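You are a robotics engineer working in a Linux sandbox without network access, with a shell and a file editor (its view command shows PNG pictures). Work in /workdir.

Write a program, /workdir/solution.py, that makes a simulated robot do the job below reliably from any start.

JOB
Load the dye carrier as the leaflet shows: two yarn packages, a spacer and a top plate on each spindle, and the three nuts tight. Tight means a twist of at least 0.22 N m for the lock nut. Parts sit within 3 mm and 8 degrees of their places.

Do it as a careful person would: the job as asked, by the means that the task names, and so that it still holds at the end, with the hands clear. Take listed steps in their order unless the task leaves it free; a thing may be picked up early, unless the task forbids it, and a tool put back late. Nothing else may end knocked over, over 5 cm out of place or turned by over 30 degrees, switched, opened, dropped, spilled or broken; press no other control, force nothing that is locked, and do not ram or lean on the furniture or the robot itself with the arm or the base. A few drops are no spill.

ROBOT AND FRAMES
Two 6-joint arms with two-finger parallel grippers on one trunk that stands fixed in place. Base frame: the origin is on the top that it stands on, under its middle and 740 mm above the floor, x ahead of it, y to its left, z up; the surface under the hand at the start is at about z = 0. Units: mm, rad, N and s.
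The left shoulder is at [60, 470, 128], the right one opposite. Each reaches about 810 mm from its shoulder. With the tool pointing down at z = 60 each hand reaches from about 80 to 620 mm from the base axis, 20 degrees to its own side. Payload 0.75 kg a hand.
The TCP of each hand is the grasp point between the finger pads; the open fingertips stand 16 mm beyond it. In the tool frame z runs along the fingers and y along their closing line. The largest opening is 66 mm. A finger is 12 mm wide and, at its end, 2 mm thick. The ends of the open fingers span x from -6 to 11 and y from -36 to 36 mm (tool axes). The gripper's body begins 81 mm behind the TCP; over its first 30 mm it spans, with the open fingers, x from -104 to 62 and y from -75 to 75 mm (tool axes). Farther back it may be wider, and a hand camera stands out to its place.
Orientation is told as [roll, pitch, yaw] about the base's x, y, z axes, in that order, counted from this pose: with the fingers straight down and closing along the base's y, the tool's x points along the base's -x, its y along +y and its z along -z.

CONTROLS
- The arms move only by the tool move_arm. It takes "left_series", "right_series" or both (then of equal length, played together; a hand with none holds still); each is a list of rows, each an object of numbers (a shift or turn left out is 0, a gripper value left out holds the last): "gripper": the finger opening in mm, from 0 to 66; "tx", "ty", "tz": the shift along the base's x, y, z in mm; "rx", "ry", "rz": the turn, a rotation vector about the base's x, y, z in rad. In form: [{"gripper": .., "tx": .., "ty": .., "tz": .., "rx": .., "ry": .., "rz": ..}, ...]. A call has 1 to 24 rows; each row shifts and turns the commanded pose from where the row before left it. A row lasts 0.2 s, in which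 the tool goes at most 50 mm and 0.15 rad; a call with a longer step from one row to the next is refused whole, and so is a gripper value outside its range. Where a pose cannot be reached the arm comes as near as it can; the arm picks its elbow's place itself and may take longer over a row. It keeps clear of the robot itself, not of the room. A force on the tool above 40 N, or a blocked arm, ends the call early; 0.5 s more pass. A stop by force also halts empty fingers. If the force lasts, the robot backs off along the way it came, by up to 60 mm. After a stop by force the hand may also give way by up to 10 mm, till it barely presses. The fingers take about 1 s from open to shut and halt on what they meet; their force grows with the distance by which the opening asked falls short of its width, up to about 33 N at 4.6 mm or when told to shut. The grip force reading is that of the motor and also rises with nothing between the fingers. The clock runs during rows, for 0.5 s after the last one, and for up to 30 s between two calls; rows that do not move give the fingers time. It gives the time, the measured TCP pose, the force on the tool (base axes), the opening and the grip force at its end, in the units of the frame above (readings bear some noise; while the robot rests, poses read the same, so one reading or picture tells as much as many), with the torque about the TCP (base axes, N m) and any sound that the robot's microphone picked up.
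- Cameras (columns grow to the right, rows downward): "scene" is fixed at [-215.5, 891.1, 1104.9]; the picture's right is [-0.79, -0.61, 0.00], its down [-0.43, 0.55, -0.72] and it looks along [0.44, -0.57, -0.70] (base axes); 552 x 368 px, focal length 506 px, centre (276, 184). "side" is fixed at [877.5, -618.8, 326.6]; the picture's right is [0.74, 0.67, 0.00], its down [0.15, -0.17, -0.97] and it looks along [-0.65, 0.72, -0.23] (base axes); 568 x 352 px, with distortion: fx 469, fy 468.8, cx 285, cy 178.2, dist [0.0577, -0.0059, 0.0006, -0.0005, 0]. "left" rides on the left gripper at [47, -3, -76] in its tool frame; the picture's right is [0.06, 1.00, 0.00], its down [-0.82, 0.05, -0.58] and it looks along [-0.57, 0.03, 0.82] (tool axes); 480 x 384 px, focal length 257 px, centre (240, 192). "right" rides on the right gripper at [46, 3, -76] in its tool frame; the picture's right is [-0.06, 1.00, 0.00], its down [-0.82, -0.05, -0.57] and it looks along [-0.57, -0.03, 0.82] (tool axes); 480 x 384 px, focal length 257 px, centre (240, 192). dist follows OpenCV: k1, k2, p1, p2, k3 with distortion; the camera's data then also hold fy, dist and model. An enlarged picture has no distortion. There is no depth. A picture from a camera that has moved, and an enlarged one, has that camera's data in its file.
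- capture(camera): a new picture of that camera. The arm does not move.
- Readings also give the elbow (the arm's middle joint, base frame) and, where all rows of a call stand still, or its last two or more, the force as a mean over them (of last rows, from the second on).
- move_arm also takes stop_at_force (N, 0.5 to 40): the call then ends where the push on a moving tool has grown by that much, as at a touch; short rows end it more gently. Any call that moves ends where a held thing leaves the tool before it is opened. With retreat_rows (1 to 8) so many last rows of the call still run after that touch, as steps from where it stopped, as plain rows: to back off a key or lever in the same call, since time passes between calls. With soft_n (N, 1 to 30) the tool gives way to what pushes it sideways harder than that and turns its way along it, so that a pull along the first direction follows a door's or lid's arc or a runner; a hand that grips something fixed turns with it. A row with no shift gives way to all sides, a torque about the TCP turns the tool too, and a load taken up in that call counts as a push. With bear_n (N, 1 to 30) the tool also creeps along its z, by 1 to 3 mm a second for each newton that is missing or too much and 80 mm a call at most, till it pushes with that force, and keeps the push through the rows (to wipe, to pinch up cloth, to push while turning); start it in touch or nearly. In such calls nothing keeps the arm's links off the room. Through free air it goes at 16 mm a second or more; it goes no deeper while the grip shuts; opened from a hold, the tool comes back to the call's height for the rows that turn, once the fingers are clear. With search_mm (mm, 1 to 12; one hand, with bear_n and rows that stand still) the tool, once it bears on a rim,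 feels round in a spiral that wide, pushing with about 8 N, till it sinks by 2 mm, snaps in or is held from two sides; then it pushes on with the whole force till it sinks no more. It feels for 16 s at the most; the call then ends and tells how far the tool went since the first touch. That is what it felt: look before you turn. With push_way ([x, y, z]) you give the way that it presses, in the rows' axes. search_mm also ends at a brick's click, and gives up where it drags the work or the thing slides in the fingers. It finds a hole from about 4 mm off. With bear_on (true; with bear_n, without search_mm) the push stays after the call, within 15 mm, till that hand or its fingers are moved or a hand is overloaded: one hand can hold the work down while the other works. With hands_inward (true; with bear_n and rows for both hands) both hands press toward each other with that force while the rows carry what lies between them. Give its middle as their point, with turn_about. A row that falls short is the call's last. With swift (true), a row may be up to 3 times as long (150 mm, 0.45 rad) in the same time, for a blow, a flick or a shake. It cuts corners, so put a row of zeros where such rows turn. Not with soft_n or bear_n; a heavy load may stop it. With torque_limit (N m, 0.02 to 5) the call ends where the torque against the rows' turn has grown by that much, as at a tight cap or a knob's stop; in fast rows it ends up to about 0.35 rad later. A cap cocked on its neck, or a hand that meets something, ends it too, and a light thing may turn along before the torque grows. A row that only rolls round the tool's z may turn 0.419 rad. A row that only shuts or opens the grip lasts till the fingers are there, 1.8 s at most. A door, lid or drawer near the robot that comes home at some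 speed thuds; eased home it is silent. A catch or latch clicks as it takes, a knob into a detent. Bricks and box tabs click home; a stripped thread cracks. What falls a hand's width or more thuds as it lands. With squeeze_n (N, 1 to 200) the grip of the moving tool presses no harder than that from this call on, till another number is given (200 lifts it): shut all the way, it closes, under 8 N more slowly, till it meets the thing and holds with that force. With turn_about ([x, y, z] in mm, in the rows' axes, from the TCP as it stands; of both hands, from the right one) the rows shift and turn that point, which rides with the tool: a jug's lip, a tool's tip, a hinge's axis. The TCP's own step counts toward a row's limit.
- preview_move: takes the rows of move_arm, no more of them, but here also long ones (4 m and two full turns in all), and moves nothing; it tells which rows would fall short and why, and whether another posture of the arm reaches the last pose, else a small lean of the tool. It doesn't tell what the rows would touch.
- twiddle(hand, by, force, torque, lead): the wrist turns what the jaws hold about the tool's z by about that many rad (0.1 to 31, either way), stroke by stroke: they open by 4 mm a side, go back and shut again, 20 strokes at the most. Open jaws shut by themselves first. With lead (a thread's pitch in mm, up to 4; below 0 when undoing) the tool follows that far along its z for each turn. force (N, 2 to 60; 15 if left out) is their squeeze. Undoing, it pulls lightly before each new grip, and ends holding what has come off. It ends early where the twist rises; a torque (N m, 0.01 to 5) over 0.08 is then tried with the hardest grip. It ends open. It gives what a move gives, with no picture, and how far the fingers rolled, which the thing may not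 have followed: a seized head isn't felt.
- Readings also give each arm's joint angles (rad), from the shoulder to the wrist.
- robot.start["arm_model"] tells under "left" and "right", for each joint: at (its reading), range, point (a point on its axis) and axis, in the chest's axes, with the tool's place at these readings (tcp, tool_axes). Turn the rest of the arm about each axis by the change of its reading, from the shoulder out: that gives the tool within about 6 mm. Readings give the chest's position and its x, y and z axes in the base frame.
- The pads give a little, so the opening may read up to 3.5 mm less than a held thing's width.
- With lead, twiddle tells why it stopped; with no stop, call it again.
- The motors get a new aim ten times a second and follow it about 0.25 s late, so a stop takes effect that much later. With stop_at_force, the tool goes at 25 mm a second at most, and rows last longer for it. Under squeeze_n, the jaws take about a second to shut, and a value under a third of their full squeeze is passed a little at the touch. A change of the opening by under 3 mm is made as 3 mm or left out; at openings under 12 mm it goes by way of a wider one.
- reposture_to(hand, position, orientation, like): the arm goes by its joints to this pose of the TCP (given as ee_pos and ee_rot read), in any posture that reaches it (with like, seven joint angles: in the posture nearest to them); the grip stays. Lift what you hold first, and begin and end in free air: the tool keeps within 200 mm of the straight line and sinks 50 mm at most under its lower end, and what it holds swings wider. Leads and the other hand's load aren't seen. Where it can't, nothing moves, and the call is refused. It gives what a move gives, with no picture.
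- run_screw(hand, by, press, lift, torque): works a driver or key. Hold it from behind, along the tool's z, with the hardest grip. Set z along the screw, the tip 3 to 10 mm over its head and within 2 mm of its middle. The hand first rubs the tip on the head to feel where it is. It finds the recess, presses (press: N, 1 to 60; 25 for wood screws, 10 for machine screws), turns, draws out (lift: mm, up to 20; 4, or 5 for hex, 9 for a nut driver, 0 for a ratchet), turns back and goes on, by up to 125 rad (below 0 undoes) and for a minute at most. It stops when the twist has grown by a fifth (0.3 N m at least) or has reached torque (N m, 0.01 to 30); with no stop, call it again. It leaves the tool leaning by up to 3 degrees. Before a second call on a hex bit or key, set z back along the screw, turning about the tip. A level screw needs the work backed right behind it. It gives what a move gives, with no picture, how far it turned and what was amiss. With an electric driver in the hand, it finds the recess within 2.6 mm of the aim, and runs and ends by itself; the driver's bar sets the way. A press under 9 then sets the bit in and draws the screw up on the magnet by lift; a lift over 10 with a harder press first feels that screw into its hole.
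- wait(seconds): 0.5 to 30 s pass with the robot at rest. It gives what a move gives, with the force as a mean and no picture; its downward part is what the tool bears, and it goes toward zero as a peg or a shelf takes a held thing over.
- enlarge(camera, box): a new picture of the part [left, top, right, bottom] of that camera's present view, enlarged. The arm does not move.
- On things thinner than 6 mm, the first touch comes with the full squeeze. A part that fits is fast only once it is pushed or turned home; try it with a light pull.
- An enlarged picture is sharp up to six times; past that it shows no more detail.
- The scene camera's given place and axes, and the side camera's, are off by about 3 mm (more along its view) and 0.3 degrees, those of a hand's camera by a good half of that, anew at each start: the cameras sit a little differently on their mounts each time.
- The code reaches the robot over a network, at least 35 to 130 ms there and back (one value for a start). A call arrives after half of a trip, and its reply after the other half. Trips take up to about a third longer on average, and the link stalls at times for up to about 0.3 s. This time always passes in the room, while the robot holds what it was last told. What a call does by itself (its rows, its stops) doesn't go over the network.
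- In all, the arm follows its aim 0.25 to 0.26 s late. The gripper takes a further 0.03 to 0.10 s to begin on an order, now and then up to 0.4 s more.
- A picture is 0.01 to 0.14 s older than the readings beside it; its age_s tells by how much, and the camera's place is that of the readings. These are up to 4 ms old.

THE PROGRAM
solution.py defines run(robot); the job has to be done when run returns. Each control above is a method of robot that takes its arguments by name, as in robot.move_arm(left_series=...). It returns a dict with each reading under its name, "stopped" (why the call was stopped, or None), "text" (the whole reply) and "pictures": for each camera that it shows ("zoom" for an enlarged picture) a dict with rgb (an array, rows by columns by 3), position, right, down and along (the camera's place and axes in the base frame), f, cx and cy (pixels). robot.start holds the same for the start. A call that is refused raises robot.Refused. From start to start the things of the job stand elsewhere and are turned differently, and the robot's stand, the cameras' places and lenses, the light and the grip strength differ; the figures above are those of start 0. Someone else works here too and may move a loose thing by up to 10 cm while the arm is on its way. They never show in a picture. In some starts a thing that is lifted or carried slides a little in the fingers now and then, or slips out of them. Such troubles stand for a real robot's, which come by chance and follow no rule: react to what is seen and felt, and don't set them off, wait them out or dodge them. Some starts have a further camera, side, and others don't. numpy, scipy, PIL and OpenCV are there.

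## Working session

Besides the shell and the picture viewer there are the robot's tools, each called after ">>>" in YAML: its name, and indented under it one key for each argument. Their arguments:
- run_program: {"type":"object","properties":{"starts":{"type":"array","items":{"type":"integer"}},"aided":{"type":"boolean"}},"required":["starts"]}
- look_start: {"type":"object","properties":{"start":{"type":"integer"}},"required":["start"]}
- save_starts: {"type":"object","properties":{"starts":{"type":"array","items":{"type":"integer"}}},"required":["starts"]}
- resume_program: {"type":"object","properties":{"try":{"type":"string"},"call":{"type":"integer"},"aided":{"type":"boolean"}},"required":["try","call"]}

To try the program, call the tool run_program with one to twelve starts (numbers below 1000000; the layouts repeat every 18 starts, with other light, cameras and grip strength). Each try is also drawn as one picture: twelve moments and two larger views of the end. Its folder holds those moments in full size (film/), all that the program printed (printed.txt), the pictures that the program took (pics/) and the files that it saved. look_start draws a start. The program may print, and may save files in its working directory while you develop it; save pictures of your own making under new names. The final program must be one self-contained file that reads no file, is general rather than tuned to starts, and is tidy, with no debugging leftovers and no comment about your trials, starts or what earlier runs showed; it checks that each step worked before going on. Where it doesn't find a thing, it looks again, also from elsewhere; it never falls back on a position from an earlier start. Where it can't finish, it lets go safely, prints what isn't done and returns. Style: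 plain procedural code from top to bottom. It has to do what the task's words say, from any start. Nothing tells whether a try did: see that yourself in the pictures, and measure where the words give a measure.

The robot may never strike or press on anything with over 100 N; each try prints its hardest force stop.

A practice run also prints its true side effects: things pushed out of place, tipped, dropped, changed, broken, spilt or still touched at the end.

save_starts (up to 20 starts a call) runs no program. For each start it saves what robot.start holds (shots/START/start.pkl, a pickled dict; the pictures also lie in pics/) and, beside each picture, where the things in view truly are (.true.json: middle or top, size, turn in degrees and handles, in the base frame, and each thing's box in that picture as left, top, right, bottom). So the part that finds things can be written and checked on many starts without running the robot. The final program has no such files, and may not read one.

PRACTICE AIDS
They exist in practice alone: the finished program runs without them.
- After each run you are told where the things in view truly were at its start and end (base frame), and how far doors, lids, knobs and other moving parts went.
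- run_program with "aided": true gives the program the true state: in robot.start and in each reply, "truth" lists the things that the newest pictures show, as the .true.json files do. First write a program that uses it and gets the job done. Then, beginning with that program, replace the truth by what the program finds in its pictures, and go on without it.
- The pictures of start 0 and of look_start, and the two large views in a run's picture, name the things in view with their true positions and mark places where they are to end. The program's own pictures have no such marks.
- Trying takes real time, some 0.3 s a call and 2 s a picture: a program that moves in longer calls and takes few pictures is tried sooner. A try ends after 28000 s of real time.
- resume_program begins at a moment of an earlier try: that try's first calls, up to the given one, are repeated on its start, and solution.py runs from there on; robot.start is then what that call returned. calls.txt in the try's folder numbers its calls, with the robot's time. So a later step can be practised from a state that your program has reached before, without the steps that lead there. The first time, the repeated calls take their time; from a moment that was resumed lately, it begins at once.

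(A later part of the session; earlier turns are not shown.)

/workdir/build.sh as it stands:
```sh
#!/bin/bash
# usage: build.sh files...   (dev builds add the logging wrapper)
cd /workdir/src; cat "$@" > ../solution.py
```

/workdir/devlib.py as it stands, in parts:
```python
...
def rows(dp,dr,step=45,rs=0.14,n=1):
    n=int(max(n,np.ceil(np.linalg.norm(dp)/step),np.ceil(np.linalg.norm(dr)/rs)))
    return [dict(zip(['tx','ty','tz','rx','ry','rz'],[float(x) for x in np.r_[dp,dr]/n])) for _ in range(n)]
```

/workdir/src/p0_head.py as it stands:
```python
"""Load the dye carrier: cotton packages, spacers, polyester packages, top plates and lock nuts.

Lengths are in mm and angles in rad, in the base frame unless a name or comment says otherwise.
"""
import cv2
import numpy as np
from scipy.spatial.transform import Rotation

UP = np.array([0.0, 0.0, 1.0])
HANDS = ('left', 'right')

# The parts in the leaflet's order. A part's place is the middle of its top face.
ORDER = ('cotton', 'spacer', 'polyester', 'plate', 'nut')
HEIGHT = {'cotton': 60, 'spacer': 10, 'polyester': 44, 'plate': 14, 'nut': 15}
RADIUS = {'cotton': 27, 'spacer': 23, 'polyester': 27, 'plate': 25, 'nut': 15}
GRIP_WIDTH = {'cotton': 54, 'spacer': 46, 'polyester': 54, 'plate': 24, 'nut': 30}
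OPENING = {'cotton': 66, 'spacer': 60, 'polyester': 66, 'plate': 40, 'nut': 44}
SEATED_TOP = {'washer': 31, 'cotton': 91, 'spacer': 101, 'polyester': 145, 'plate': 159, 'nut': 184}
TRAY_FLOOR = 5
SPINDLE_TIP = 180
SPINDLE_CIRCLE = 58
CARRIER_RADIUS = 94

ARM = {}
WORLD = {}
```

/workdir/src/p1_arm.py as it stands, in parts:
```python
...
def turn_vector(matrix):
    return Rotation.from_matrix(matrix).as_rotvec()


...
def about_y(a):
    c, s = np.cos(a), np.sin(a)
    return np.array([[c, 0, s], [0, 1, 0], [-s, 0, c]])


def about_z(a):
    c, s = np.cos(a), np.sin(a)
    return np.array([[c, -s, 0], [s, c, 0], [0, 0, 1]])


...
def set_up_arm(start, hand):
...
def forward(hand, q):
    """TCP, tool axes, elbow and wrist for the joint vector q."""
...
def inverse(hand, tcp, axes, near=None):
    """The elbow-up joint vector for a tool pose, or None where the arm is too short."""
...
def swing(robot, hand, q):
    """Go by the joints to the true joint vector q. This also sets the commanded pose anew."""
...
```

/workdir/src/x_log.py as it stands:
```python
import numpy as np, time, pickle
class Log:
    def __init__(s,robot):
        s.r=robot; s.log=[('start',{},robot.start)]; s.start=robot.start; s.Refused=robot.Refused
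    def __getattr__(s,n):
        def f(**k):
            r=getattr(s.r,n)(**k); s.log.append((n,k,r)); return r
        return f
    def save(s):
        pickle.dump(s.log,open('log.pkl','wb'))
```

>>> run_program:
  starts: [18,19,20,21,22,23,25,26,28,30,32,33]
  aided: true

```text
start 18: the program crashed; ended at 0 s after 1 calls; force stops 0; side effects: none; picture: runs/010_start18/film.png
truly, at the start (base frame, mm): dye carrier middle [330.0, 46.0, 90.0], turned -82.0 degrees; cotton package middle [359.0, 390.0, 35.0], turned -17.0 degrees; spacer middle [339.0, -132.0, 10.0], turned -89.0 degrees; polyester package middle [275.0, 379.0, 27.0], turned -87.0 degrees; top plate middle [421.0, -131.0, 12.0], turned -89.0 degrees; cotton package middle [187.0, 334.0, 32.0], turned 99.0 degrees; spacer middle [340.0, -212.0, 10.0], turned -89.0 degrees; polyester package middle [399.0, 302.0, 27.0], turned -87.0 degrees; top plate middle [422.0, -211.0, 12.0], turned -89.0 degrees; cotton package middle [403.0, 219.0, 35.0], turned -87.0 degrees; spacer middle [297.0, -295.0, 10.0], turned -120.0 degrees; polyester package middle [244.0, 241.0, 27.0], turned -84.0 degrees; top plate middle [422.0, -291.0, 12.0], turned -89.0 degrees; lock nut middle [248.0, -229.0, 13.0], turned -41.0 degrees; lock nut middle [192.0, -143.0, 8.0], turned 43.0 degrees; lock nut middle [172.0, -284.0, 8.0], turned 53.0 degrees
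truly, at the end (base frame, mm): dye carrier middle [330.0, 46.0, 90.0], turned -82.0 degrees; cotton package middle [359.0, 390.0, 35.0], turned -17.0 degrees; spacer middle [339.0, -132.0, 10.0], turned -89.0 degrees; polyester package middle [275.0, 379.0, 27.0], turned -87.0 degrees; top plate middle [421.0, -131.0, 12.0], turned -89.0 degrees; cotton package middle [187.0, 334.0, 32.0], turned 99.0 degrees; spacer middle [340.0, -212.0, 10.0], turned -89.0 degrees; polyester package middle [399.0, 302.0, 27.0], turned -87.0 degrees; top plate middle [422.0, -211.0, 12.0], turned -89.0 degrees; cotton package middle [403.0, 219.0, 35.0], turned -87.0 degrees; spacer middle [297.0, -295.0, 10.0], turned -120.0 degrees; polyester package middle [244.0, 241.0, 27.0], turned -84.0 degrees; top plate middle [422.0, -291.0, 12.0], turned -89.0 degrees; lock nut middle [248.0, -229.0, 13.0], turned -41.0 degrees; lock nut middle [192.0, -143.0, 8.0], turned 43.0 degrees; lock nut middle [172.0, -284.0, 8.0], turned 53.0 degrees
Traceback (most recent call last):
  File "solution.py", line 490, in run
    q=survey_joints(h,*p);r=swing(robot,h,q);robot.capture(camera=h);print(h,r['t'],r['stopped'],(ARM[h]['joints']-q)*1000)
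                            ~~~~~^^^^^^^^^^^
  File "solution.py", line 215, in swing
    reply = take_readings(robot.reposture_to(
                          ~~~~~~~~~~~~~~~~~~^
  File "solution.py", line 475, in f
    r=getattr(s.r,n)(**k); s.log.append((n,k,r)); return r
Refused: it found no way there; nothing moved

start 19: the program crashed; ended at 0 s after 1 calls; force stops 0; side effects: none; picture: runs/010_start19/film.png
truly, at the start (base frame, mm): dye carrier middle [324.0, 47.0, 90.0], turned -98.0 degrees; cotton package middle [394.0, 389.0, 35.0], turned -88.0 degrees; spacer middle [335.0, -130.0, 10.0], turned -90.0 degrees; polyester package middle [238.0, 391.0, 27.0], turned 87.0 degrees; top plate middle [417.0, -130.0, 12.0], turned -90.0 degrees; cotton package middle [277.0, 301.0, 35.0], turned -88.0 degrees; spacer middle [335.0, -210.0, 10.0], turned -90.0 degrees; polyester package middle [397.0, 306.0, 27.0], turned -88.0 degrees; top plate middle [417.0, -210.0, 12.0], turned -90.0 degrees; cotton package middle [400.0, 223.0, 35.0], turned -88.0 degrees; spacer middle [335.0, -290.0, 10.0], turned -90.0 degrees; polyester package middle [280.0, 219.0, 27.0], turned -88.0 degrees; top plate middle [417.0, -290.0, 12.0], turned -90.0 degrees; lock nut middle [236.0, -150.0, 13.0], turned 2.0 degrees; lock nut middle [243.0, -228.0, 13.0], turned 134.0 degrees; lock nut middle [166.0, -277.0, 8.0], turned 82.0 degrees
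truly, at the end (base frame, mm): dye carrier middle [324.0, 47.0, 90.0], turned -98.0 degrees; cotton package middle [394.0, 389.0, 35.0], turned -88.0 degrees; spacer middle [335.0, -130.0, 10.0], turned -90.0 degrees; polyester package middle [238.0, 391.0, 27.0], turned 87.0 degrees; top plate middle [417.0, -130.0, 12.0], turned -90.0 degrees; cotton package middle [277.0, 301.0, 35.0], turned -88.0 degrees; spacer middle [335.0, -210.0, 10.0], turned -90.0 degrees; polyester package middle [397.0, 306.0, 27.0], turned -88.0 degrees; top plate middle [417.0, -210.0, 12.0], turned -90.0 degrees; cotton package middle [400.0, 223.0, 35.0], turned -88.0 degrees; spacer middle [335.0, -290.0, 10.0], turned -90.0 degrees; polyester package middle [280.0, 219.0, 27.0], turned -88.0 degrees; top plate middle [417.0, -290.0, 12.0], turned -90.0 degrees; lock nut middle [236.0, -150.0, 13.0], turned 2.0 degrees; lock nut middle [243.0, -228.0, 13.0], turned 134.0 degrees; lock nut middle [166.0, -277.0, 8.0], turned 82.0 degrees
Traceback (most recent call last):
  File "solution.py", line 490, in run
    q=survey_joints(h,*p);r=swing(robot,h,q);robot.capture(camera=h);print(h,r['t'],r['stopped'],(ARM[h]['joints']-q)*1000)
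                            ~~~~~^^^^^^^^^^^
  File "solution.py", line 215, in swing
    reply = take_readings(robot.reposture_to(
                          ~~~~~~~~~~~~~~~~~~^
  File "solution.py", line 475, in f
    r=getattr(s.r,n)(**k); s.log.append((n,k,r)); return r
Refused: it found no way there; nothing moved

start 20: the program crashed; ended at 0 s after 1 calls; force stops 0; side effects: none; picture: runs/010_start20/film.png
truly, at the start (base frame, mm): dye carrier middle [302.0, 82.0, 90.0], turned -91.0 degrees; cotton package middle [424.0, 458.0, 36.0], turned -140.0 degrees; spacer middle [345.0, -80.0, 10.0], turned -92.0 degrees; polyester package middle [269.0, 451.0, 27.0], turned -93.0 degrees; top plate middle [427.0, -83.0, 12.0], turned -92.0 degrees; cotton package middle [214.0, 355.0, 36.0], turned 153.0 degrees; spacer middle [342.0, -160.0, 10.0], turned -92.0 degrees; polyester package middle [383.0, 360.0, 27.0], turned -93.0 degrees; top plate middle [424.0, -163.0, 12.0], turned -92.0 degrees; cotton package middle [413.0, 280.0, 35.0], turned -96.0 degrees; spacer middle [320.0, -221.0, 10.0], turned -93.0 degrees; polyester package middle [230.0, 269.0, 28.0], turned -172.0 degrees; top plate middle [422.0, -243.0, 12.0], turned -92.0 degrees; lock nut middle [204.0, -58.0, 10.0], turned -9.0 degrees; lock nut middle [227.0, -145.0, 13.0], turned 13.0 degrees; lock nut middle [240.0, -199.0, 13.0], turned -91.0 degrees
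truly, at the end (base frame, mm): dye carrier middle [302.0, 82.0, 90.0], turned -91.0 degrees; cotton package middle [424.0, 458.0, 36.0], turned -140.0 degrees; spacer middle [345.0, -80.0, 10.0], turned -92.0 degrees; polyester package middle [269.0, 451.0, 27.0], turned -93.0 degrees; top plate middle [427.0, -83.0, 12.0], turned -92.0 degrees; cotton package middle [214.0, 355.0, 36.0], turned 153.0 degrees; spacer middle [342.0, -160.0, 10.0], turned -92.0 degrees; polyester package middle [383.0, 360.0, 27.0], turned -93.0 degrees; top plate middle [424.0, -163.0, 12.0], turned -92.0 degrees; cotton package middle [413.0, 280.0, 35.0], turned -96.0 degrees; spacer middle [320.0, -221.0, 10.0], turned -93.0 degrees; polyester package middle [230.0, 269.0, 28.0], turned -172.0 degrees; top plate middle [422.0, -243.0, 12.0], turned -92.0 degrees; lock nut middle [204.0, -58.0, 10.0], turned -9.0 degrees; lock nut middle [227.0, -145.0, 13.0], turned 13.0 degrees; lock nut middle [240.0, -199.0, 13.0], turned -91.0 degrees
Traceback (most recent call last):
  File "solution.py", line 490, in run
    q=survey_joints(h,*p);r=swing(robot,h,q);robot.capture(camera=h);print(h,r['t'],r['stopped'],(ARM[h]['joints']-q)*1000)
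                            ~~~~~^^^^^^^^^^^
  File "solution.py", line 215, in swing
    reply = take_readings(robot.reposture_to(
                          ~~~~~~~~~~~~~~~~~~^
  File "solution.py", line 475, in f
    r=getattr(s.r,n)(**k); s.log.append((n,k,r)); return r
Refused: it found no way there; nothing moved

start 21: the program crashed; ended at 0 s after 1 calls; force stops 0; side effects: none; picture: runs/010_start21/film.png
truly, at the start (base frame, mm): dye carrier middle [328.0, 51.0, 90.0], turned -89.0 degrees; cotton package middle [441.0, 402.0, 36.0], turned 0.0 degrees; spacer middle [335.0, -130.0, 10.0], turned -90.0 degrees; polyester package middle [284.0, 458.0, 22.0], turned -14.0 degrees; top plate middle [417.0, -130.0, 12.0], turned -90.0 degrees; cotton package middle [280.0, 298.0, 35.0], turned -89.0 degrees; spacer middle [335.0, -210.0, 10.0], turned -90.0 degrees; polyester package middle [369.0, 353.0, 27.0], turned -82.0 degrees; top plate middle [417.0, -210.0, 12.0], turned -90.0 degrees; cotton package middle [401.0, 216.0, 35.0], turned -89.0 degrees; spacer middle [289.0, -282.0, 10.0], turned 35.0 degrees; polyester package middle [281.0, 215.0, 27.0], turned -89.0 degrees; top plate middle [417.0, -290.0, 12.0], turned -90.0 degrees; lock nut middle [253.0, -130.0, 13.0], turned -90.0 degrees; lock nut middle [253.0, -210.0, 13.0], turned -90.0 degrees; lock nut middle [181.0, -383.0, 8.0], turned -88.0 degrees
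truly, at the end (base frame, mm): dye carrier middle [328.0, 51.0, 90.0], turned -89.0 degrees; cotton package middle [441.0, 402.0, 36.0], turned 0.0 degrees; spacer middle [335.0, -130.0, 10.0], turned -90.0 degrees; polyester package middle [284.0, 458.0, 22.0], turned -14.0 degrees; top plate middle [417.0, -130.0, 12.0], turned -90.0 degrees; cotton package middle [280.0, 298.0, 35.0], turned -89.0 degrees; spacer middle [335.0, -210.0, 10.0], turned -90.0 degrees; polyester package middle [369.0, 353.0, 27.0], turned -82.0 degrees; top plate middle [417.0, -210.0, 12.0], turned -90.0 degrees; cotton package middle [401.0, 216.0, 35.0], turned -89.0 degrees; spacer middle [289.0, -282.0, 10.0], turned 35.0 degrees; polyester package middle [281.0, 215.0, 27.0], turned -89.0 degrees; top plate middle [417.0, -290.0, 12.0], turned -90.0 degrees; lock nut middle [253.0, -130.0, 13.0], turned -90.0 degrees; lock nut middle [253.0, -210.0, 13.0], turned -90.0 degrees; lock nut middle [181.0, -383.0, 8.0], turned -88.0 degrees
Traceback (most recent call last):
  File "solution.py", line 490, in run
    q=survey_joints(h,*p);r=swing(robot,h,q);robot.capture(camera=h);print(h,r['t'],r['stopped'],(ARM[h]['joints']-q)*1000)
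                            ~~~~~^^^^^^^^^^^
  File "solution.py", line 215, in swing
    reply = take_readings(robot.reposture_to(
                          ~~~~~~~~~~~~~~~~~~^
  File "solution.py", line 475, in f
    r=getattr(s.r,n)(**k); s.log.append((n,k,r)); return r
Refused: it found no way there; nothing moved

start 22: the program crashed; ended at 0 s after 1 calls; force stops 0; side effects: none; picture: runs/010_start22/film.png
truly, at the start (base frame, mm): dye carrier middle [329.0, -19.0, 90.0], turned -2.0 degrees; cotton package middle [386.0, 319.0, 35.0], turned 73.0 degrees; spacer middle [285.0, -180.0, 10.0], turned -90.0 degrees; polyester package middle [207.0, 399.0, 24.0], turned -173.0 degrees; top plate middle [367.0, -180.0, 12.0], turned -90.0 degrees; cotton package middle [218.0, 299.0, 35.0], turned -120.0 degrees; spacer middle [285.0, -260.0, 10.0], turned -90.0 degrees; polyester package middle [339.0, 238.0, 27.0], turned -96.0 degrees; top plate middle [367.0, -260.0, 12.0], turned -90.0 degrees; cotton package middle [289.0, 155.0, 35.0], turned 89.0 degrees; spacer middle [285.0, -340.0, 10.0], turned -90.0 degrees; polyester package middle [164.0, 157.0, 28.0], turned -79.0 degrees; top plate middle [367.0, -340.0, 12.0], turned -90.0 degrees; lock nut middle [189.0, -148.0, 13.0], turned -12.0 degrees; lock nut middle [225.0, -244.0, 13.0], turned -5.0 degrees; lock nut middle [192.0, -310.0, 13.0], turned -31.0 degrees
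truly, at the end (base frame, mm): dye carrier middle [329.0, -19.0, 90.0], turned -2.0 degrees; cotton package middle [386.0, 319.0, 35.0], turned 73.0 degrees; spacer middle [285.0, -180.0, 10.0], turned -90.0 degrees; polyester package middle [207.0, 399.0, 24.0], turned -173.0 degrees; top plate middle [367.0, -180.0, 12.0], turned -90.0 degrees; cotton package middle [218.0, 299.0, 35.0], turned -120.0 degrees; spacer middle [285.0, -260.0, 10.0], turned -90.0 degrees; polyester package middle [339.0, 238.0, 27.0], turned -96.0 degrees; top plate middle [367.0, -260.0, 12.0], turned -90.0 degrees; cotton package middle [289.0, 155.0, 35.0], turned 89.0 degrees; spacer middle [285.0, -340.0, 10.0], turned -90.0 degrees; polyester package middle [164.0, 157.0, 28.0], turned -79.0 degrees; top plate middle [367.0, -340.0, 12.0], turned -90.0 degrees; lock nut middle [189.0, -148.0, 13.0], turned -12.0 degrees; lock nut middle [225.0, -244.0, 13.0], turned -5.0 degrees; lock nut middle [192.0, -310.0, 13.0], turned -31.0 degrees
Traceback (most recent call last):
  File "solution.py", line 490, in run
    q=survey_joints(h,*p);r=swing(robot,h,q);robot.capture(camera=h);print(h,r['t'],r['stopped'],(ARM[h]['joints']-q)*1000)
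                            ~~~~~^^^^^^^^^^^
  File "solution.py", line 215, in swing
    reply = take_readings(robot.reposture_to(
                          ~~~~~~~~~~~~~~~~~~^
  File "solution.py", line 475, in f
    r=getattr(s.r,n)(**k); s.log.append((n,k,r)); return r
Refused: it found no way there; nothing moved

start 23: the program crashed; ended at 0 s after 1 calls; force stops 0; side effects: none; picture: runs/010_start23/film.png
truly, at the start (base frame, mm): dye carrier middle [412.0, -5.0, 90.0], turned -100.0 degrees; cotton package middle [410.0, 372.0, 36.0], turned -37.0 degrees; spacer middle [385.0, -180.0, 10.0], turned -90.0 degrees; polyester package middle [236.0, 387.0, 24.0], turned 133.0 degrees; top plate middle [467.0, -180.0, 12.0], turned -90.0 degrees; cotton package middle [237.0, 274.0, 32.0], turned 32.0 degrees; spacer middle [385.0, -260.0, 10.0], turned -90.0 degrees; polyester package middle [450.0, 267.0, 27.0], turned -92.0 degrees; top plate middle [467.0, -260.0, 12.0], turned -90.0 degrees; cotton package middle [406.0, 197.0, 35.0], turned 83.0 degrees; spacer middle [354.0, -354.0, 10.0], turned 127.0 degrees; polyester package middle [486.0, 179.0, 27.0], turned -2.0 degrees; top plate middle [467.0, -340.0, 12.0], turned -90.0 degrees; lock nut middle [243.0, -256.0, 10.0], turned -149.0 degrees; lock nut middle [326.0, -163.0, 13.0], turned -11.0 degrees; lock nut middle [196.0, -399.0, 8.0], turned -141.0 degrees
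truly, at the end (base frame, mm): dye carrier middle [412.0, -5.0, 90.0], turned -100.0 degrees; cotton package middle [410.0, 372.0, 36.0], turned -37.0 degrees; spacer middle [385.0, -180.0, 10.0], turned -90.0 degrees; polyester package middle [236.0, 387.0, 24.0], turned 133.0 degrees; top plate middle [467.0, -180.0, 12.0], turned -90.0 degrees; cotton package middle [237.0, 274.0, 32.0], turned 32.0 degrees; spacer middle [385.0, -260.0, 10.0], turned -90.0 degrees; polyester package middle [450.0, 267.0, 27.0], turned -92.0 degrees; top plate middle [467.0, -260.0, 12.0], turned -90.0 degrees; cotton package middle [406.0, 197.0, 35.0], turned 83.0 degrees; spacer middle [354.0, -354.0, 10.0], turned 127.0 degrees; polyester package middle [486.0, 179.0, 27.0], turned -2.0 degrees; top plate middle [467.0, -340.0, 12.0], turned -90.0 degrees; lock nut middle [243.0, -256.0, 10.0], turned -149.0 degrees; lock nut middle [326.0, -163.0, 13.0], turned -11.0 degrees; lock nut middle [196.0, -399.0, 8.0], turned -141.0 degrees
Traceback (most recent call last):
  File "solution.py", line 490, in run
    q=survey_joints(h,*p);r=swing(robot,h,q);robot.capture(camera=h);print(h,r['t'],r['stopped'],(ARM[h]['joints']-q)*1000)
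                            ~~~~~^^^^^^^^^^^
  File "solution.py", line 215, in swing
    reply = take_readings(robot.reposture_to(
                          ~~~~~~~~~~~~~~~~~~^
  File "solution.py", line 475, in f
    r=getattr(s.r,n)(**k); s.log.append((n,k,r)); return r
Refused: it found no way there; nothing moved

start 25: the program crashed; ended at 0 s after 1 calls; force stops 0; side effects: none; picture: runs/010_start25/film.png
truly, at the start (base frame, mm): dye carrier middle [353.0, -46.0, 90.0], turned 173.0 degrees; cotton package middle [445.0, 283.0, 35.0], turned -90.0 degrees; spacer middle [385.0, -230.0, 10.0], turned -90.0 degrees; polyester package middle [208.0, 264.0, 22.0], turned 82.0 degrees; top plate middle [467.0, -230.0, 12.0], turned -90.0 degrees; cotton package middle [347.0, 225.0, 35.0], turned -139.0 degrees; spacer middle [385.0, -310.0, 10.0], turned -90.0 degrees; polyester package middle [445.0, 200.0, 27.0], turned -90.0 degrees; top plate middle [467.0, -310.0, 12.0], turned -90.0 degrees; cotton package middle [445.0, 117.0, 35.0], turned -90.0 degrees; spacer middle [385.0, -390.0, 10.0], turned -90.0 degrees; polyester package middle [281.0, 121.0, 28.0], turned 79.0 degrees; top plate middle [467.0, -390.0, 12.0], turned -90.0 degrees; lock nut middle [321.0, -201.0, 13.0], turned -33.0 degrees; lock nut middle [304.0, -275.0, 13.0], turned 152.0 degrees; lock nut middle [192.0, -370.0, 8.0], turned 105.0 degrees
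truly, at the end (base frame, mm): dye carrier middle [353.0, -46.0, 90.0], turned 173.0 degrees; cotton package middle [445.0, 283.0, 35.0], turned -90.0 degrees; spacer middle [385.0, -230.0, 10.0], turned -90.0 degrees; polyester package middle [208.0, 264.0, 22.0], turned 82.0 degrees; top plate middle [467.0, -230.0, 12.0], turned -90.0 degrees; cotton package middle [347.0, 225.0, 35.0], turned -139.0 degrees; spacer middle [385.0, -310.0, 10.0], turned -90.0 degrees; polyester package middle [445.0, 200.0, 27.0], turned -90.0 degrees; top plate middle [467.0, -310.0, 12.0], turned -90.0 degrees; cotton package middle [445.0, 117.0, 35.0], turned -90.0 degrees; spacer middle [385.0, -390.0, 10.0], turned -90.0 degrees; polyester package middle [281.0, 121.0, 28.0], turned 79.0 degrees; top plate middle [467.0, -390.0, 12.0], turned -90.0 degrees; lock nut middle [321.0, -201.0, 13.0], turned -33.0 degrees; lock nut middle [304.0, -275.0, 13.0], turned 152.0 degrees; lock nut middle [192.0, -370.0, 8.0], turned 105.0 degrees
Traceback (most recent call last):
  File "solution.py", line 490, in run
    q=survey_joints(h,*p);r=swing(robot,h,q);robot.capture(camera=h);print(h,r['t'],r['stopped'],(ARM[h]['joints']-q)*1000)
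                            ~~~~~^^^^^^^^^^^
  File "solution.py", line 215, in swing
    reply = take_readings(robot.reposture_to(
                          ~~~~~~~~~~~~~~~~~~^
  File "solution.py", line 475, in f
    r=getattr(s.r,n)(**k); s.log.append((n,k,r)); return r
Refused: it found no way there; nothing moved

start 26: the program crashed; ended at 0 s after 1 calls; force stops 0; side effects: none; picture: runs/010_start26/film.png
truly, at the start (base frame, mm): dye carrier middle [262.0, -9.0, 90.0], turned -90.0 degrees; cotton package middle [338.0, 351.0, 35.0], turned -87.0 degrees; spacer middle [290.0, -177.0, 10.0], turned -88.0 degrees; polyester package middle [215.0, 403.0, 25.0], turned 142.0 degrees; top plate middle [372.0, -174.0, 12.0], turned -88.0 degrees; cotton package middle [239.0, 306.0, 35.0], turned 144.0 degrees; spacer middle [312.0, -238.0, 10.0], turned 94.0 degrees; polyester package middle [343.0, 268.0, 27.0], turned -87.0 degrees; top plate middle [374.0, -254.0, 12.0], turned -88.0 degrees; cotton package middle [385.0, 189.0, 35.0], turned 160.0 degrees; spacer middle [295.0, -337.0, 10.0], turned -88.0 degrees; polyester package middle [189.0, 158.0, 28.0], turned 92.0 degrees; top plate middle [377.0, -334.0, 12.0], turned -88.0 degrees; lock nut middle [185.0, -164.0, 13.0], turned -141.0 degrees; lock nut middle [141.0, -253.0, 8.0], turned -78.0 degrees; lock nut middle [184.0, -314.0, 13.0], turned 137.0 degrees
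truly, at the end (base frame, mm): dye carrier middle [262.0, -9.0, 90.0], turned -90.0 degrees; cotton package middle [338.0, 351.0, 35.0], turned -87.0 degrees; spacer middle [290.0, -177.0, 10.0], turned -88.0 degrees; polyester package middle [215.0, 403.0, 25.0], turned 142.0 degrees; top plate middle [372.0, -174.0, 12.0], turned -88.0 degrees; cotton package middle [239.0, 306.0, 35.0], turned 144.0 degrees; spacer middle [312.0, -238.0, 10.0], turned 94.0 degrees; polyester package middle [343.0, 268.0, 27.0], turned -87.0 degrees; top plate middle [374.0, -254.0, 12.0], turned -88.0 degrees; cotton package middle [385.0, 189.0, 35.0], turned 160.0 degrees; spacer middle [295.0, -337.0, 10.0], turned -88.0 degrees; polyester package middle [189.0, 158.0, 28.0], turned 92.0 degrees; top plate middle [377.0, -334.0, 12.0], turned -88.0 degrees; lock nut middle [185.0, -164.0, 13.0], turned -141.0 degrees; lock nut middle [141.0, -253.0, 8.0], turned -78.0 degrees; lock nut middle [184.0, -314.0, 13.0], turned 137.0 degrees
Traceback (most recent call last):
  File "solution.py", line 490, in run
    q=survey_joints(h,*p);r=swing(robot,h,q);robot.capture(camera=h);print(h,r['t'],r['stopped'],(ARM[h]['joints']-q)*1000)
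                            ~~~~~^^^^^^^^^^^
  File "solution.py", line 215, in swing
    reply = take_readings(robot.reposture_to(
                          ~~~~~~~~~~~~~~~~~~^
  File "solution.py", line 475, in f
    r=getattr(s.r,n)(**k); s.log.append((n,k,r)); return r
Refused: it found no way there; nothing moved

start 28: the program crashed; ended at 0 s after 1 calls; force stops 0; side effects: none; picture: runs/010_start28/film.png
truly, at the start (base frame, mm): dye carrier middle [325.0, 45.0, 90.0], turned -90.0 degrees; cotton package middle [320.0, 293.0, 35.0], turned -152.0 degrees; spacer middle [335.0, -130.0, 10.0], turned -90.0 degrees; polyester package middle [275.0, 383.0, 27.0], turned -90.0 degrees; top plate middle [417.0, -130.0, 12.0], turned -90.0 degrees; cotton package middle [184.0, 351.0, 32.0], turned -57.0 degrees; spacer middle [335.0, -210.0, 10.0], turned -90.0 degrees; polyester package middle [428.0, 303.0, 27.0], turned 95.0 degrees; top plate middle [417.0, -210.0, 12.0], turned -90.0 degrees; cotton package middle [395.0, 217.0, 35.0], turned -90.0 degrees; spacer middle [335.0, -290.0, 10.0], turned -90.0 degrees; polyester package middle [247.0, 195.0, 28.0], turned 169.0 degrees; top plate middle [417.0, -290.0, 12.0], turned -90.0 degrees; lock nut middle [264.0, -243.0, 13.0], turned 52.0 degrees; lock nut middle [194.0, -212.0, 10.0], turned 118.0 degrees; lock nut middle [130.0, -337.0, 8.0], turned 173.0 degrees
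truly, at the end (base frame, mm): dye carrier middle [325.0, 45.0, 90.0], turned -90.0 degrees; cotton package middle [320.0, 293.0, 35.0], turned -152.0 degrees; spacer middle [335.0, -130.0, 10.0], turned -90.0 degrees; polyester package middle [275.0, 383.0, 27.0], turned -90.0 degrees; top plate middle [417.0, -130.0, 12.0], turned -90.0 degrees; cotton package middle [184.0, 351.0, 32.0], turned -57.0 degrees; spacer middle [335.0, -210.0, 10.0], turned -90.0 degrees; polyester package middle [428.0, 303.0, 27.0], turned 95.0 degrees; top plate middle [417.0, -210.0, 12.0], turned -90.0 degrees; cotton package middle [395.0, 217.0, 35.0], turned -90.0 degrees; spacer middle [335.0, -290.0, 10.0], turned -90.0 degrees; polyester package middle [247.0, 195.0, 28.0], turned 169.0 degrees; top plate middle [417.0, -290.0, 12.0], turned -90.0 degrees; lock nut middle [264.0, -243.0, 13.0], turned 52.0 degrees; lock nut middle [194.0, -212.0, 10.0], turned 118.0 degrees; lock nut middle [130.0, -337.0, 8.0], turned 173.0 degrees
Traceback (most recent call last):
  File "solution.py", line 490, in run
    q=survey_joints(h,*p);r=swing(robot,h,q);robot.capture(camera=h);print(h,r['t'],r['stopped'],(ARM[h]['joints']-q)*1000)
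                            ~~~~~^^^^^^^^^^^
  File "solution.py", line 215, in swing
    reply = take_readings(robot.reposture_to(
                          ~~~~~~~~~~~~~~~~~~^
  File "solution.py", line 475, in f
    r=getattr(s.r,n)(**k); s.log.append((n,k,r)); return r
Refused: it found no way there; nothing moved

start 30: the program crashed; ended at 0 s after 1 calls; force stops 0; side effects: none; picture: runs/010_start30/film.png
truly, at the start (base frame, mm): dye carrier middle [198.0, -14.0, 90.0], turned 5.0 degrees; cotton package middle [341.0, 343.0, 35.0], turned -87.0 degrees; spacer middle [285.0, -180.0, 10.0], turned -90.0 degrees; polyester package middle [216.0, 402.0, 24.0], turned 129.0 degrees; top plate middle [367.0, -180.0, 12.0], turned -90.0 degrees; cotton package middle [244.0, 304.0, 35.0], turned 67.0 degrees; spacer middle [285.0, -260.0, 10.0], turned -90.0 degrees; polyester package middle [141.0, 180.0, 24.0], turned -26.0 degrees; top plate middle [367.0, -260.0, 12.0], turned -90.0 degrees; cotton package middle [307.0, 220.0, 35.0], turned 26.0 degrees; spacer middle [285.0, -340.0, 10.0], turned -90.0 degrees; polyester package middle [231.0, 170.0, 27.0], turned -87.0 degrees; top plate middle [367.0, -340.0, 12.0], turned -90.0 degrees; lock nut middle [227.0, -159.0, 13.0], turned -77.0 degrees; lock nut middle [203.0, -260.0, 13.0], turned -90.0 degrees; lock nut middle [94.0, -346.0, 8.0], turned -165.0 degrees
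truly, at the end (base frame, mm): dye carrier middle [198.0, -14.0, 90.0], turned 5.0 degrees; cotton package middle [341.0, 343.0, 35.0], turned -87.0 degrees; spacer middle [285.0, -180.0, 10.0], turned -90.0 degrees; polyester package middle [216.0, 402.0, 24.0], turned 129.0 degrees; top plate middle [367.0, -180.0, 12.0], turned -90.0 degrees; cotton package middle [244.0, 304.0, 35.0], turned 67.0 degrees; spacer middle [285.0, -260.0, 10.0], turned -90.0 degrees; polyester package middle [141.0, 180.0, 24.0], turned -26.0 degrees; top plate middle [367.0, -260.0, 12.0], turned -90.0 degrees; cotton package middle [307.0, 220.0, 35.0], turned 26.0 degrees; spacer middle [285.0, -340.0, 10.0], turned -90.0 degrees; polyester package middle [231.0, 170.0, 27.0], turned -87.0 degrees; top plate middle [367.0, -340.0, 12.0], turned -90.0 degrees; lock nut middle [227.0, -159.0, 13.0], turned -77.0 degrees; lock nut middle [203.0, -260.0, 13.0], turned -90.0 degrees; lock nut middle [94.0, -346.0, 8.0], turned -165.0 degrees
Traceback (most recent call last):
  File "solution.py", line 490, in run
    q=survey_joints(h,*p);r=swing(robot,h,q);robot.capture(camera=h);print(h,r['t'],r['stopped'],(ARM[h]['joints']-q)*1000)
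                            ~~~~~^^^^^^^^^^^
  File "solution.py", line 215, in swing
    reply = take_readings(robot.reposture_to(
                          ~~~~~~~~~~~~~~~~~~^
  File "solution.py", line 475, in f
    r=getattr(s.r,n)(**k); s.log.append((n,k,r)); return r
Refused: it found no way there; nothing moved

start 32: the program crashed; ended at 0 s after 1 calls; force stops 0; side effects: none; picture: runs/010_start32/film.png
truly, at the start (base frame, mm): dye carrier middle [284.0, -2.0, 90.0], turned -8.0 degrees; cotton package middle [488.0, 342.0, 36.0], turned -173.0 degrees; spacer middle [348.0, -187.0, 10.0], turned 70.0 degrees; polyester package middle [305.0, 403.0, 23.0], turned -171.0 degrees; top plate middle [467.0, -180.0, 12.0], turned -90.0 degrees; cotton package middle [235.0, 301.0, 32.0], turned 77.0 degrees; spacer middle [385.0, -260.0, 10.0], turned -90.0 degrees; polyester package middle [381.0, 253.0, 27.0], turned -6.0 degrees; top plate middle [467.0, -260.0, 12.0], turned -90.0 degrees; cotton package middle [358.0, 159.0, 35.0], turned -150.0 degrees; spacer middle [385.0, -340.0, 10.0], turned -90.0 degrees; polyester package middle [383.0, 355.0, 28.0], turned 1.0 degrees; top plate middle [467.0, -340.0, 12.0], turned -90.0 degrees; lock nut middle [243.0, -206.0, 10.0], turned -36.0 degrees; lock nut middle [303.0, -260.0, 13.0], turned -90.0 degrees; lock nut middle [219.0, -433.0, 8.0], turned 50.0 degrees
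truly, at the end (base frame, mm): dye carrier middle [284.0, -2.0, 90.0], turned -8.0 degrees; cotton package middle [488.0, 342.0, 36.0], turned -173.0 degrees; spacer middle [348.0, -187.0, 10.0], turned 70.0 degrees; polyester package middle [305.0, 403.0, 23.0], turned -171.0 degrees; top plate middle [467.0, -180.0, 12.0], turned -90.0 degrees; cotton package middle [235.0, 301.0, 32.0], turned 77.0 degrees; spacer middle [385.0, -260.0, 10.0], turned -90.0 degrees; polyester package middle [381.0, 253.0, 27.0], turned -6.0 degrees; top plate middle [467.0, -260.0, 12.0], turned -90.0 degrees; cotton package middle [358.0, 159.0, 35.0], turned -150.0 degrees; spacer middle [385.0, -340.0, 10.0], turned -90.0 degrees; polyester package middle [383.0, 355.0, 28.0], turned 1.0 degrees; top plate middle [467.0, -340.0, 12.0], turned -90.0 degrees; lock nut middle [243.0, -206.0, 10.0], turned -36.0 degrees; lock nut middle [303.0, -260.0, 13.0], turned -90.0 degrees; lock nut middle [219.0, -433.0, 8.0], turned 50.0 degrees
Traceback (most recent call last):
  File "solution.py", line 490, in run
    q=survey_joints(h,*p);r=swing(robot,h,q);robot.capture(camera=h);print(h,r['t'],r['stopped'],(ARM[h]['joints']-q)*1000)
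                            ~~~~~^^^^^^^^^^^
  File "solution.py", line 215, in swing
    reply = take_readings(robot.reposture_to(
                          ~~~~~~~~~~~~~~~~~~^
  File "solution.py", line 475, in f
    r=getattr(s.r,n)(**k); s.log.append((n,k,r)); return r
Refused: it found no way there; nothing moved

start 33: the program crashed; ended at 0 s after 1 calls; force stops 0; side effects: none; picture: runs/010_start33/film.png
truly, at the start (base frame, mm): dye carrier middle [422.0, -15.0, 90.0], turned -92.0 degrees; cotton package middle [445.0, 333.0, 35.0], turned -90.0 degrees; spacer middle [407.0, -186.0, 10.0], turned -89.0 degrees; polyester package middle [213.0, 390.0, 22.0], turned -136.0 degrees; top plate middle [489.0, -184.0, 12.0], turned -89.0 degrees; cotton package middle [283.0, 245.0, 35.0], turned -37.0 degrees; spacer middle [408.0, -266.0, 10.0], turned -89.0 degrees; polyester package middle [445.0, 250.0, 27.0], turned -90.0 degrees; top plate middle [490.0, -264.0, 12.0], turned -89.0 degrees; cotton package middle [445.0, 167.0, 35.0], turned -90.0 degrees; spacer middle [410.0, -346.0, 10.0], turned -89.0 degrees; polyester package middle [369.0, 169.0, 27.0], turned -176.0 degrees; top plate middle [492.0, -344.0, 12.0], turned -89.0 degrees; lock nut middle [294.0, -191.0, 13.0], turned -27.0 degrees; lock nut middle [242.0, -282.0, 8.0], turned 2.0 degrees; lock nut middle [174.0, -306.0, 8.0], turned 96.0 degrees
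truly, at the end (base frame, mm): dye carrier middle [422.0, -15.0, 90.0], turned -92.0 degrees; cotton package middle [445.0, 333.0, 35.0], turned -90.0 degrees; spacer middle [407.0, -186.0, 10.0], turned -89.0 degrees; polyester package middle [213.0, 390.0, 22.0], turned -136.0 degrees; top plate middle [489.0, -184.0, 12.0], turned -89.0 degrees; cotton package middle [283.0, 245.0, 35.0], turned -37.0 degrees; spacer middle [408.0, -266.0, 10.0], turned -89.0 degrees; polyester package middle [445.0, 250.0, 27.0], turned -90.0 degrees; top plate middle [490.0, -264.0, 12.0], turned -89.0 degrees; cotton package middle [445.0, 167.0, 35.0], turned -90.0 degrees; spacer middle [410.0, -346.0, 10.0], turned -89.0 degrees; polyester package middle [369.0, 169.0, 27.0], turned -176.0 degrees; top plate middle [492.0, -344.0, 12.0], turned -89.0 degrees; lock nut middle [294.0, -191.0, 13.0], turned -27.0 degrees; lock nut middle [242.0, -282.0, 8.0], turned 2.0 degrees; lock nut middle [174.0, -306.0, 8.0], turned 96.0 degrees
Traceback (most recent call last):
  File "solution.py", line 490, in run
    q=survey_joints(h,*p);r=swing(robot,h,q);robot.capture(camera=h);print(h,r['t'],r['stopped'],(ARM[h]['joints']-q)*1000)
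                            ~~~~~^^^^^^^^^^^
  File "solution.py", line 215, in swing
    reply = take_readings(robot.reposture_to(
                          ~~~~~~~~~~~~~~~~~~^
  File "solution.py", line 475, in f
    r=getattr(s.r,n)(**k); s.log.append((n,k,r)); return r
Refused: it found no way there; nothing moved
```

```bash
cd /workdir; ls -l --time-style=full-iso runs | cut -c30-; cat runs/010_start18/printed.txt
```

```text
 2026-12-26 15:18:46.824207181 +0000 002_start6
 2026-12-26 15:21:00.884207181 +0000 003_start6
 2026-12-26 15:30:40.840207181 +0000 004_start6
 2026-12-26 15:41:53.344207181 +0000 005_start5
 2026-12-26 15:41:51.184207181 +0000 005_start6
 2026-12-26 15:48:53.076207181 +0000 006_start6
 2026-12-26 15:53:59.816207181 +0000 007_start6
 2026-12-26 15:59:34.004207181 +0000 008_start6
 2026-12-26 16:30:15.648207181 +0000 009_start6
 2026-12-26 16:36:56.700207181 +0000 010_start18
 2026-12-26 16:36:55.108207181 +0000 010_start19
 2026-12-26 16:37:34.676207181 +0000 010_start20
 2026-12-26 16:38:17.808207181 +0000 010_start21
 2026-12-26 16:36:56.788207181 +0000 010_start22
 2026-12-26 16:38:23.768207181 +0000 010_start23
 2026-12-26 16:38:18.420207181 +0000 010_start25
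 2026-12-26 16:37:38.684207181 +0000 010_start26
 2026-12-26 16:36:51.708207181 +0000 010_start28
 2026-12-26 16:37:39.176207181 +0000 010_start30
 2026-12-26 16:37:35.856207181 +0000 010_start32
 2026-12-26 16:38:23.040207181 +0000 010_start33
Traceback (most recent call last):
  File "solution.py", line 490, in run
    q=survey_joints(h,*p);r=swing(robot,h,q);robot.capture(camera=h);print(h,r['t'],r['stopped'],(ARM[h]['joints']-q)*1000)
                            ~~~~~^^^^^^^^^^^
  File "solution.py", line 215, in swing
    reply = take_readings(robot.reposture_to(
                          ~~~~~~~~~~~~~~~~~~^
  File "solution.py", line 475, in f
    r=getattr(s.r,n)(**k); s.log.append((n,k,r)); return r
Refused: it found no way there; nothing moved
```

```bash
cd /workdir; cat > src/x_probe.py <<'E'
SURVEY = [(170, 210, 320, -15, 15), (290, 270, 290, -60, -35), (360, 390, 290, -60, -35),
          (310, 90, 320, -75, -25), (160, 150, 320, -90, -35), (310, 290, 260, -135, -35)]
np.set_printoptions(suppress=True,linewidth=200,precision=2)
def survey_joints(hand,x,y,z,heading,tilt):
    side=np.sign(ARM[hand]['shoulder'][1])
    return inverse(hand,np.array([x,side*y,z],float),about_z(-side*np.radians(heading))@about_y(np.pi-np.radians(tilt)))
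def run(robot):
    robot=Log(robot)
    try:
        for h in HANDS: set_up_arm(robot.start,h)
        for h,poses in (('left',SURVEY[:2]),('right',SURVEY),('left',SURVEY[2:])):
            for p in poses:
                q=survey_joints(h,*p);print(h,p,q,ARM[h]['joints'])
                try:
                    r=swing(robot,h,q);robot.capture(camera=h);print(h,r['t'],r['stopped'],(ARM[h]['joints']-q)*1000)
                except robot.Refused as e:
                    print('refused',e);rows=[];Q=np.linspace(ARM[h]['joints'],q,11)
                    for a,b in zip(Q,Q[1:]):
                        a,b=forward(h,a),forward(h,b);rows.append(dict(zip(('tx','ty','tz','rx','ry','rz'),np.r_[b[0]-a[0],turn_vector(b[1]@a[1].T)].tolist())))
                    print(robot.preview_move(**{h+'_series':rows})['text'])
        robot.capture(camera='side');robot.capture(camera='scene')
    finally: robot.save()
E
./build.sh p0_head.py p1_arm.py p2_plan.py x_log.py x_probe.py
```

```text
(no output)
```

>>> run_program:
  starts: [18]
  aided: true

```text
start 18: the program ran to its end; ended at 16 s after 26 calls; force stops 0; side effects: none; picture: runs/011_start18/film.png
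truly, at the start (base frame, mm): dye carrier middle [330.0, 46.0, 90.0], turned -82.0 degrees; cotton package middle [359.0, 390.0, 35.0], turned -17.0 degrees; spacer middle [339.0, -132.0, 10.0], turned -89.0 degrees; polyester package middle [275.0, 379.0, 27.0], turned -87.0 degrees; top plate middle [421.0, -131.0, 12.0], turned -89.0 degrees; cotton package middle [187.0, 334.0, 32.0], turned 99.0 degrees; spacer middle [340.0, -212.0, 10.0], turned -89.0 degrees; polyester package middle [399.0, 302.0, 27.0], turned -87.0 degrees; top plate middle [422.0, -211.0, 12.0], turned -89.0 degrees; cotton package middle [403.0, 219.0, 35.0], turned -87.0 degrees; spacer middle [297.0, -295.0, 10.0], turned -120.0 degrees; polyester package middle [244.0, 241.0, 27.0], turned -84.0 degrees; top plate middle [422.0, -291.0, 12.0], turned -89.0 degrees; lock nut middle [248.0, -229.0, 13.0], turned -41.0 degrees; lock nut middle [192.0, -143.0, 8.0], turned 43.0 degrees; lock nut middle [172.0, -284.0, 8.0], turned 53.0 degrees
truly, at the end (base frame, mm): dye carrier middle [330.0, 46.0, 90.0], turned -82.0 degrees; cotton package middle [359.0, 390.0, 35.0], turned -17.0 degrees; spacer middle [339.0, -132.0, 10.0], turned -89.0 degrees; polyester package middle [275.0, 379.0, 27.0], turned -87.0 degrees; top plate middle [421.0, -131.0, 12.0], turned -89.0 degrees; cotton package middle [187.0, 334.0, 32.0], turned 99.0 degrees; spacer middle [340.0, -212.0, 10.0], turned -89.0 degrees; polyester package middle [399.0, 302.0, 27.0], turned -87.0 degrees; top plate middle [422.0, -211.0, 12.0], turned -89.0 degrees; cotton package middle [403.0, 219.0, 35.0], turned -87.0 degrees; spacer middle [297.0, -295.0, 10.0], turned -120.0 degrees; polyester package middle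 [244.0, 241.0, 27.0], turned -84.0 degrees; top plate middle [422.0, -291.0, 12.0], turned -89.0 degrees; lock nut middle [248.0, -229.0, 13.0], turned -41.0 degrees; lock nut middle [192.0, -143.0, 8.0], turned 43.0 degrees; lock nut middle [172.0, -284.0, 8.0], turned 53.0 degrees
left (170, 210, 320, -15, 15) [-1.35 -0.23  1.53  0.27  1.84 -1.54] [-0.9   0.3   1.04 -0.    1.81 -0.9 ]
refused it found no way there; nothing moved
left hand would fall short: row 10 (row 10: the arm would meet the robot's body; short by 10.0 mm and 0.017 rad; no clear posture reaches the last pose from here; it does with the tool turned by [-0.227, 0.14, -0.052] rad about the base axes)
left (290, 270, 290, -60, -35) [-0.34 -0.18  1.68 -0.61  1.73 -1.46] [-0.9   0.3   1.04 -0.    1.81 -0.9 ]
left 1.7 None [-2.45  6.34 -0.88  8.69  2.23 -1.73]
right (170, 210, 320, -15, 15) [ 1.35 -0.23  1.53 -0.27  1.84  1.54] [0.88 0.15 1.31 0.   1.7  0.88]
refused it found no way there; nothing moved
right hand would fall short: row 10 (row 10: the arm would meet the robot's body; short by 8.0 mm and 0.017 rad; no clear posture reaches the last pose from here; it does with the tool turned by [-0.122, 0.227, -0.052] rad about the base axes)
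right (290, 270, 290, -60, -35) [ 0.34 -0.18  1.69  0.61  1.73  1.46] [0.88 0.15 1.31 0.   1.7  0.88]
right 3.2 None [ 4.45  8.51 -1.22 -8.67  2.37  0.82]
right (360, 390, 290, -60, -35) [-0.05 -0.    1.49  0.55  1.96  1.13] [ 0.34 -0.17  1.68  0.6   1.73  1.46]
right 4.5 None [-2.28 -0.43  2.65  3.44 -3.33 -2.61]
right (310, 90, 320, -75, -25) [0.83 0.2  1.07 0.36 1.63 2.21] [-0.06 -0.    1.49  0.55  1.96  1.12]
right 6.3 None [-5.24  0.27  0.04  3.75 -1.34  0.03]
right (160, 150, 320, -90, -35) [ 1.12 -0.41  1.79  0.27  1.21  2.67] [0.83 0.2  1.07 0.37 1.62 2.21]
right 8.0 None [ -4.21   1.74  -0.37   7.75   4.58 -10.04]
right (310, 290, 260, -135, -35) [ 0.53 -0.54  2.09  0.17  1.01  2.84] [ 1.11 -0.41  1.79  0.28  1.22  2.65]
right 9.5 None [ 3.83 -2.89  0.85 -4.09  1.19  6.47]
left (360, 390, 290, -60, -35) [ 0.05 -0.    1.49 -0.55  1.96 -1.13] [-0.34 -0.18  1.7  -0.61  1.73 -1.46]
left 10.7 None [-2.72  2.37  2.01 -1.41 -1.47  0.7 ]
left (310, 90, 320, -75, -25) [-0.83  0.2   1.07 -0.36  1.63 -2.21] [ 0.05  0.    1.49 -0.55  1.96 -1.13]
left 12.5 None [ 3.23 -2.   -2.53 -0.74  5.52  2.03]
left (160, 150, 320, -90, -35) [-1.12 -0.41  1.79 -0.27  1.21 -2.67] [-0.83  0.2   1.06 -0.36  1.63 -2.21]
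left 14.2 None [-0.8  -1.41  1.95  2.24 -5.59 -6.91]
left (310, 290, 260, -135, -35) [-0.53 -0.54  2.09 -0.17  1.01 -2.84] [-1.12 -0.41  1.8  -0.27  1.21 -2.67]
left 15.7 None [-3.83 -4.98  5.15  1.06 -4.02 -1.43]
```

```bash
cd /workdir; cat runs/011_start18/printed.txt | cut -c1-600
```

```text
left (170, 210, 320, -15, 15) [-1.35 -0.23  1.53  0.27  1.84 -1.54] [-0.9   0.3   1.04 -0.    1.81 -0.9 ]
refused it found no way there; nothing moved
left hand would fall short: row 10 (row 10: the arm would meet the robot's body; short by 10.0 mm and 0.017 rad; no clear posture reaches the last pose from here; it does with the tool turned by [-0.227, 0.14, -0.052] rad about the base axes)
left (290, 270, 290, -60, -35) [-0.34 -0.18  1.68 -0.61  1.73 -1.46] [-0.9   0.3   1.04 -0.    1.81 -0.9 ]
left 1.7 None [-2.45  6.34 -0.88  8.69  2.23 -1.73]
right (170, 210, 320, -15, 15) [ 1.35 -0.23  1.53 -0.27  1.84  1.54] [0.88 0.15 1.31 0.   1.7  0.88]
refused it found no way there; nothing moved
right hand would fall short: row 10 (row 10: the arm would meet the robot's body; short by 8.0 mm and 0.017 rad; no clear posture reaches the last pose from here; it does with the tool turned by [-0.122, 0.227, -0.052] rad about the base axes)
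right (290, 270, 290, -60, -35) [ 0.34 -0.18  1.69  0.61  1.73  1.46] [0.88 0.15 1.31 0.   1.7  0.88]
right 3.2 None [ 4.45  8.51 -1.22 -8.67  2.37  0.82]
right (360, 390, 290, -60, -35) [-0.05 -0.    1.49  0.55  1.96  1.13] [ 0.34 -0.17  1.68  0.6   1.73  1.46]
right 4.5 None [-2.28 -0.43  2.65  3.44 -3.33 -2.61]
right (310, 90, 320, -75, -25) [0.83 0.2  1.07 0.36 1.63 2.21] [-0.06 -0.    1.49  0.55  1.96  1.12]
right 6.3 None [-5.24  0.27  0.04  3.75 -1.34  0.03]
right (160, 150, 320, -90, -35) [ 1.12 -0.41  1.79  0.27  1.21  2.67] [0.83 0.2  1.07 0.37 1.62 2.21]
right 8.0 None [ -4.21   1.74  -0.37   7.75   4.58 -10.04]
right (310, 290, 260, -135, -35) [ 0.53 -0.54  2.09  0.17  1.01  2.84] [ 1.11 -0.41  1.79  0.28  1.22  2.65]
right 9.5 None [ 3.83 -2.89  0.85 -4.09  1.19  6.47]
left (360, 390, 290, -60, -35) [ 0.05 -0.    1.49 -0.55  1.96 -1.13] [-0.34 -0.18  1.7  -0.61  1.73 -1.46]
left 10.7 None [-2.72  2.37  2.01 -1.41 -1.47  0.7 ]
left (310, 90, 320, -75, -25) [-0.83  0.2   1.07 -0.36  1.63 -2.21] [ 0.05  0.    1.49 -0.55  1.96 -1.13]
left 12.5 None [ 3.23 -2.   -2.53 -0.74  5.52  2.03]
left (160, 150, 320, -90, -35) [-1.12 -0.41  1.79 -0.27  1.21 -2.67] [-0.83  0.2   1.06 -0.36  1.63 -2.21]
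left 14.2 None [-0.8  -1.41  1.95  2.24 -5.59 -6.91]
left (310, 290, 260, -135, -35) [-0.53 -0.54  2.09 -0.17  1.01 -2.84] [-1.12 -0.41  1.8  -0.27  1.21 -2.67]
left 15.7 None [-3.83 -4.98  5.15  1.06 -4.02 -1.43]
```

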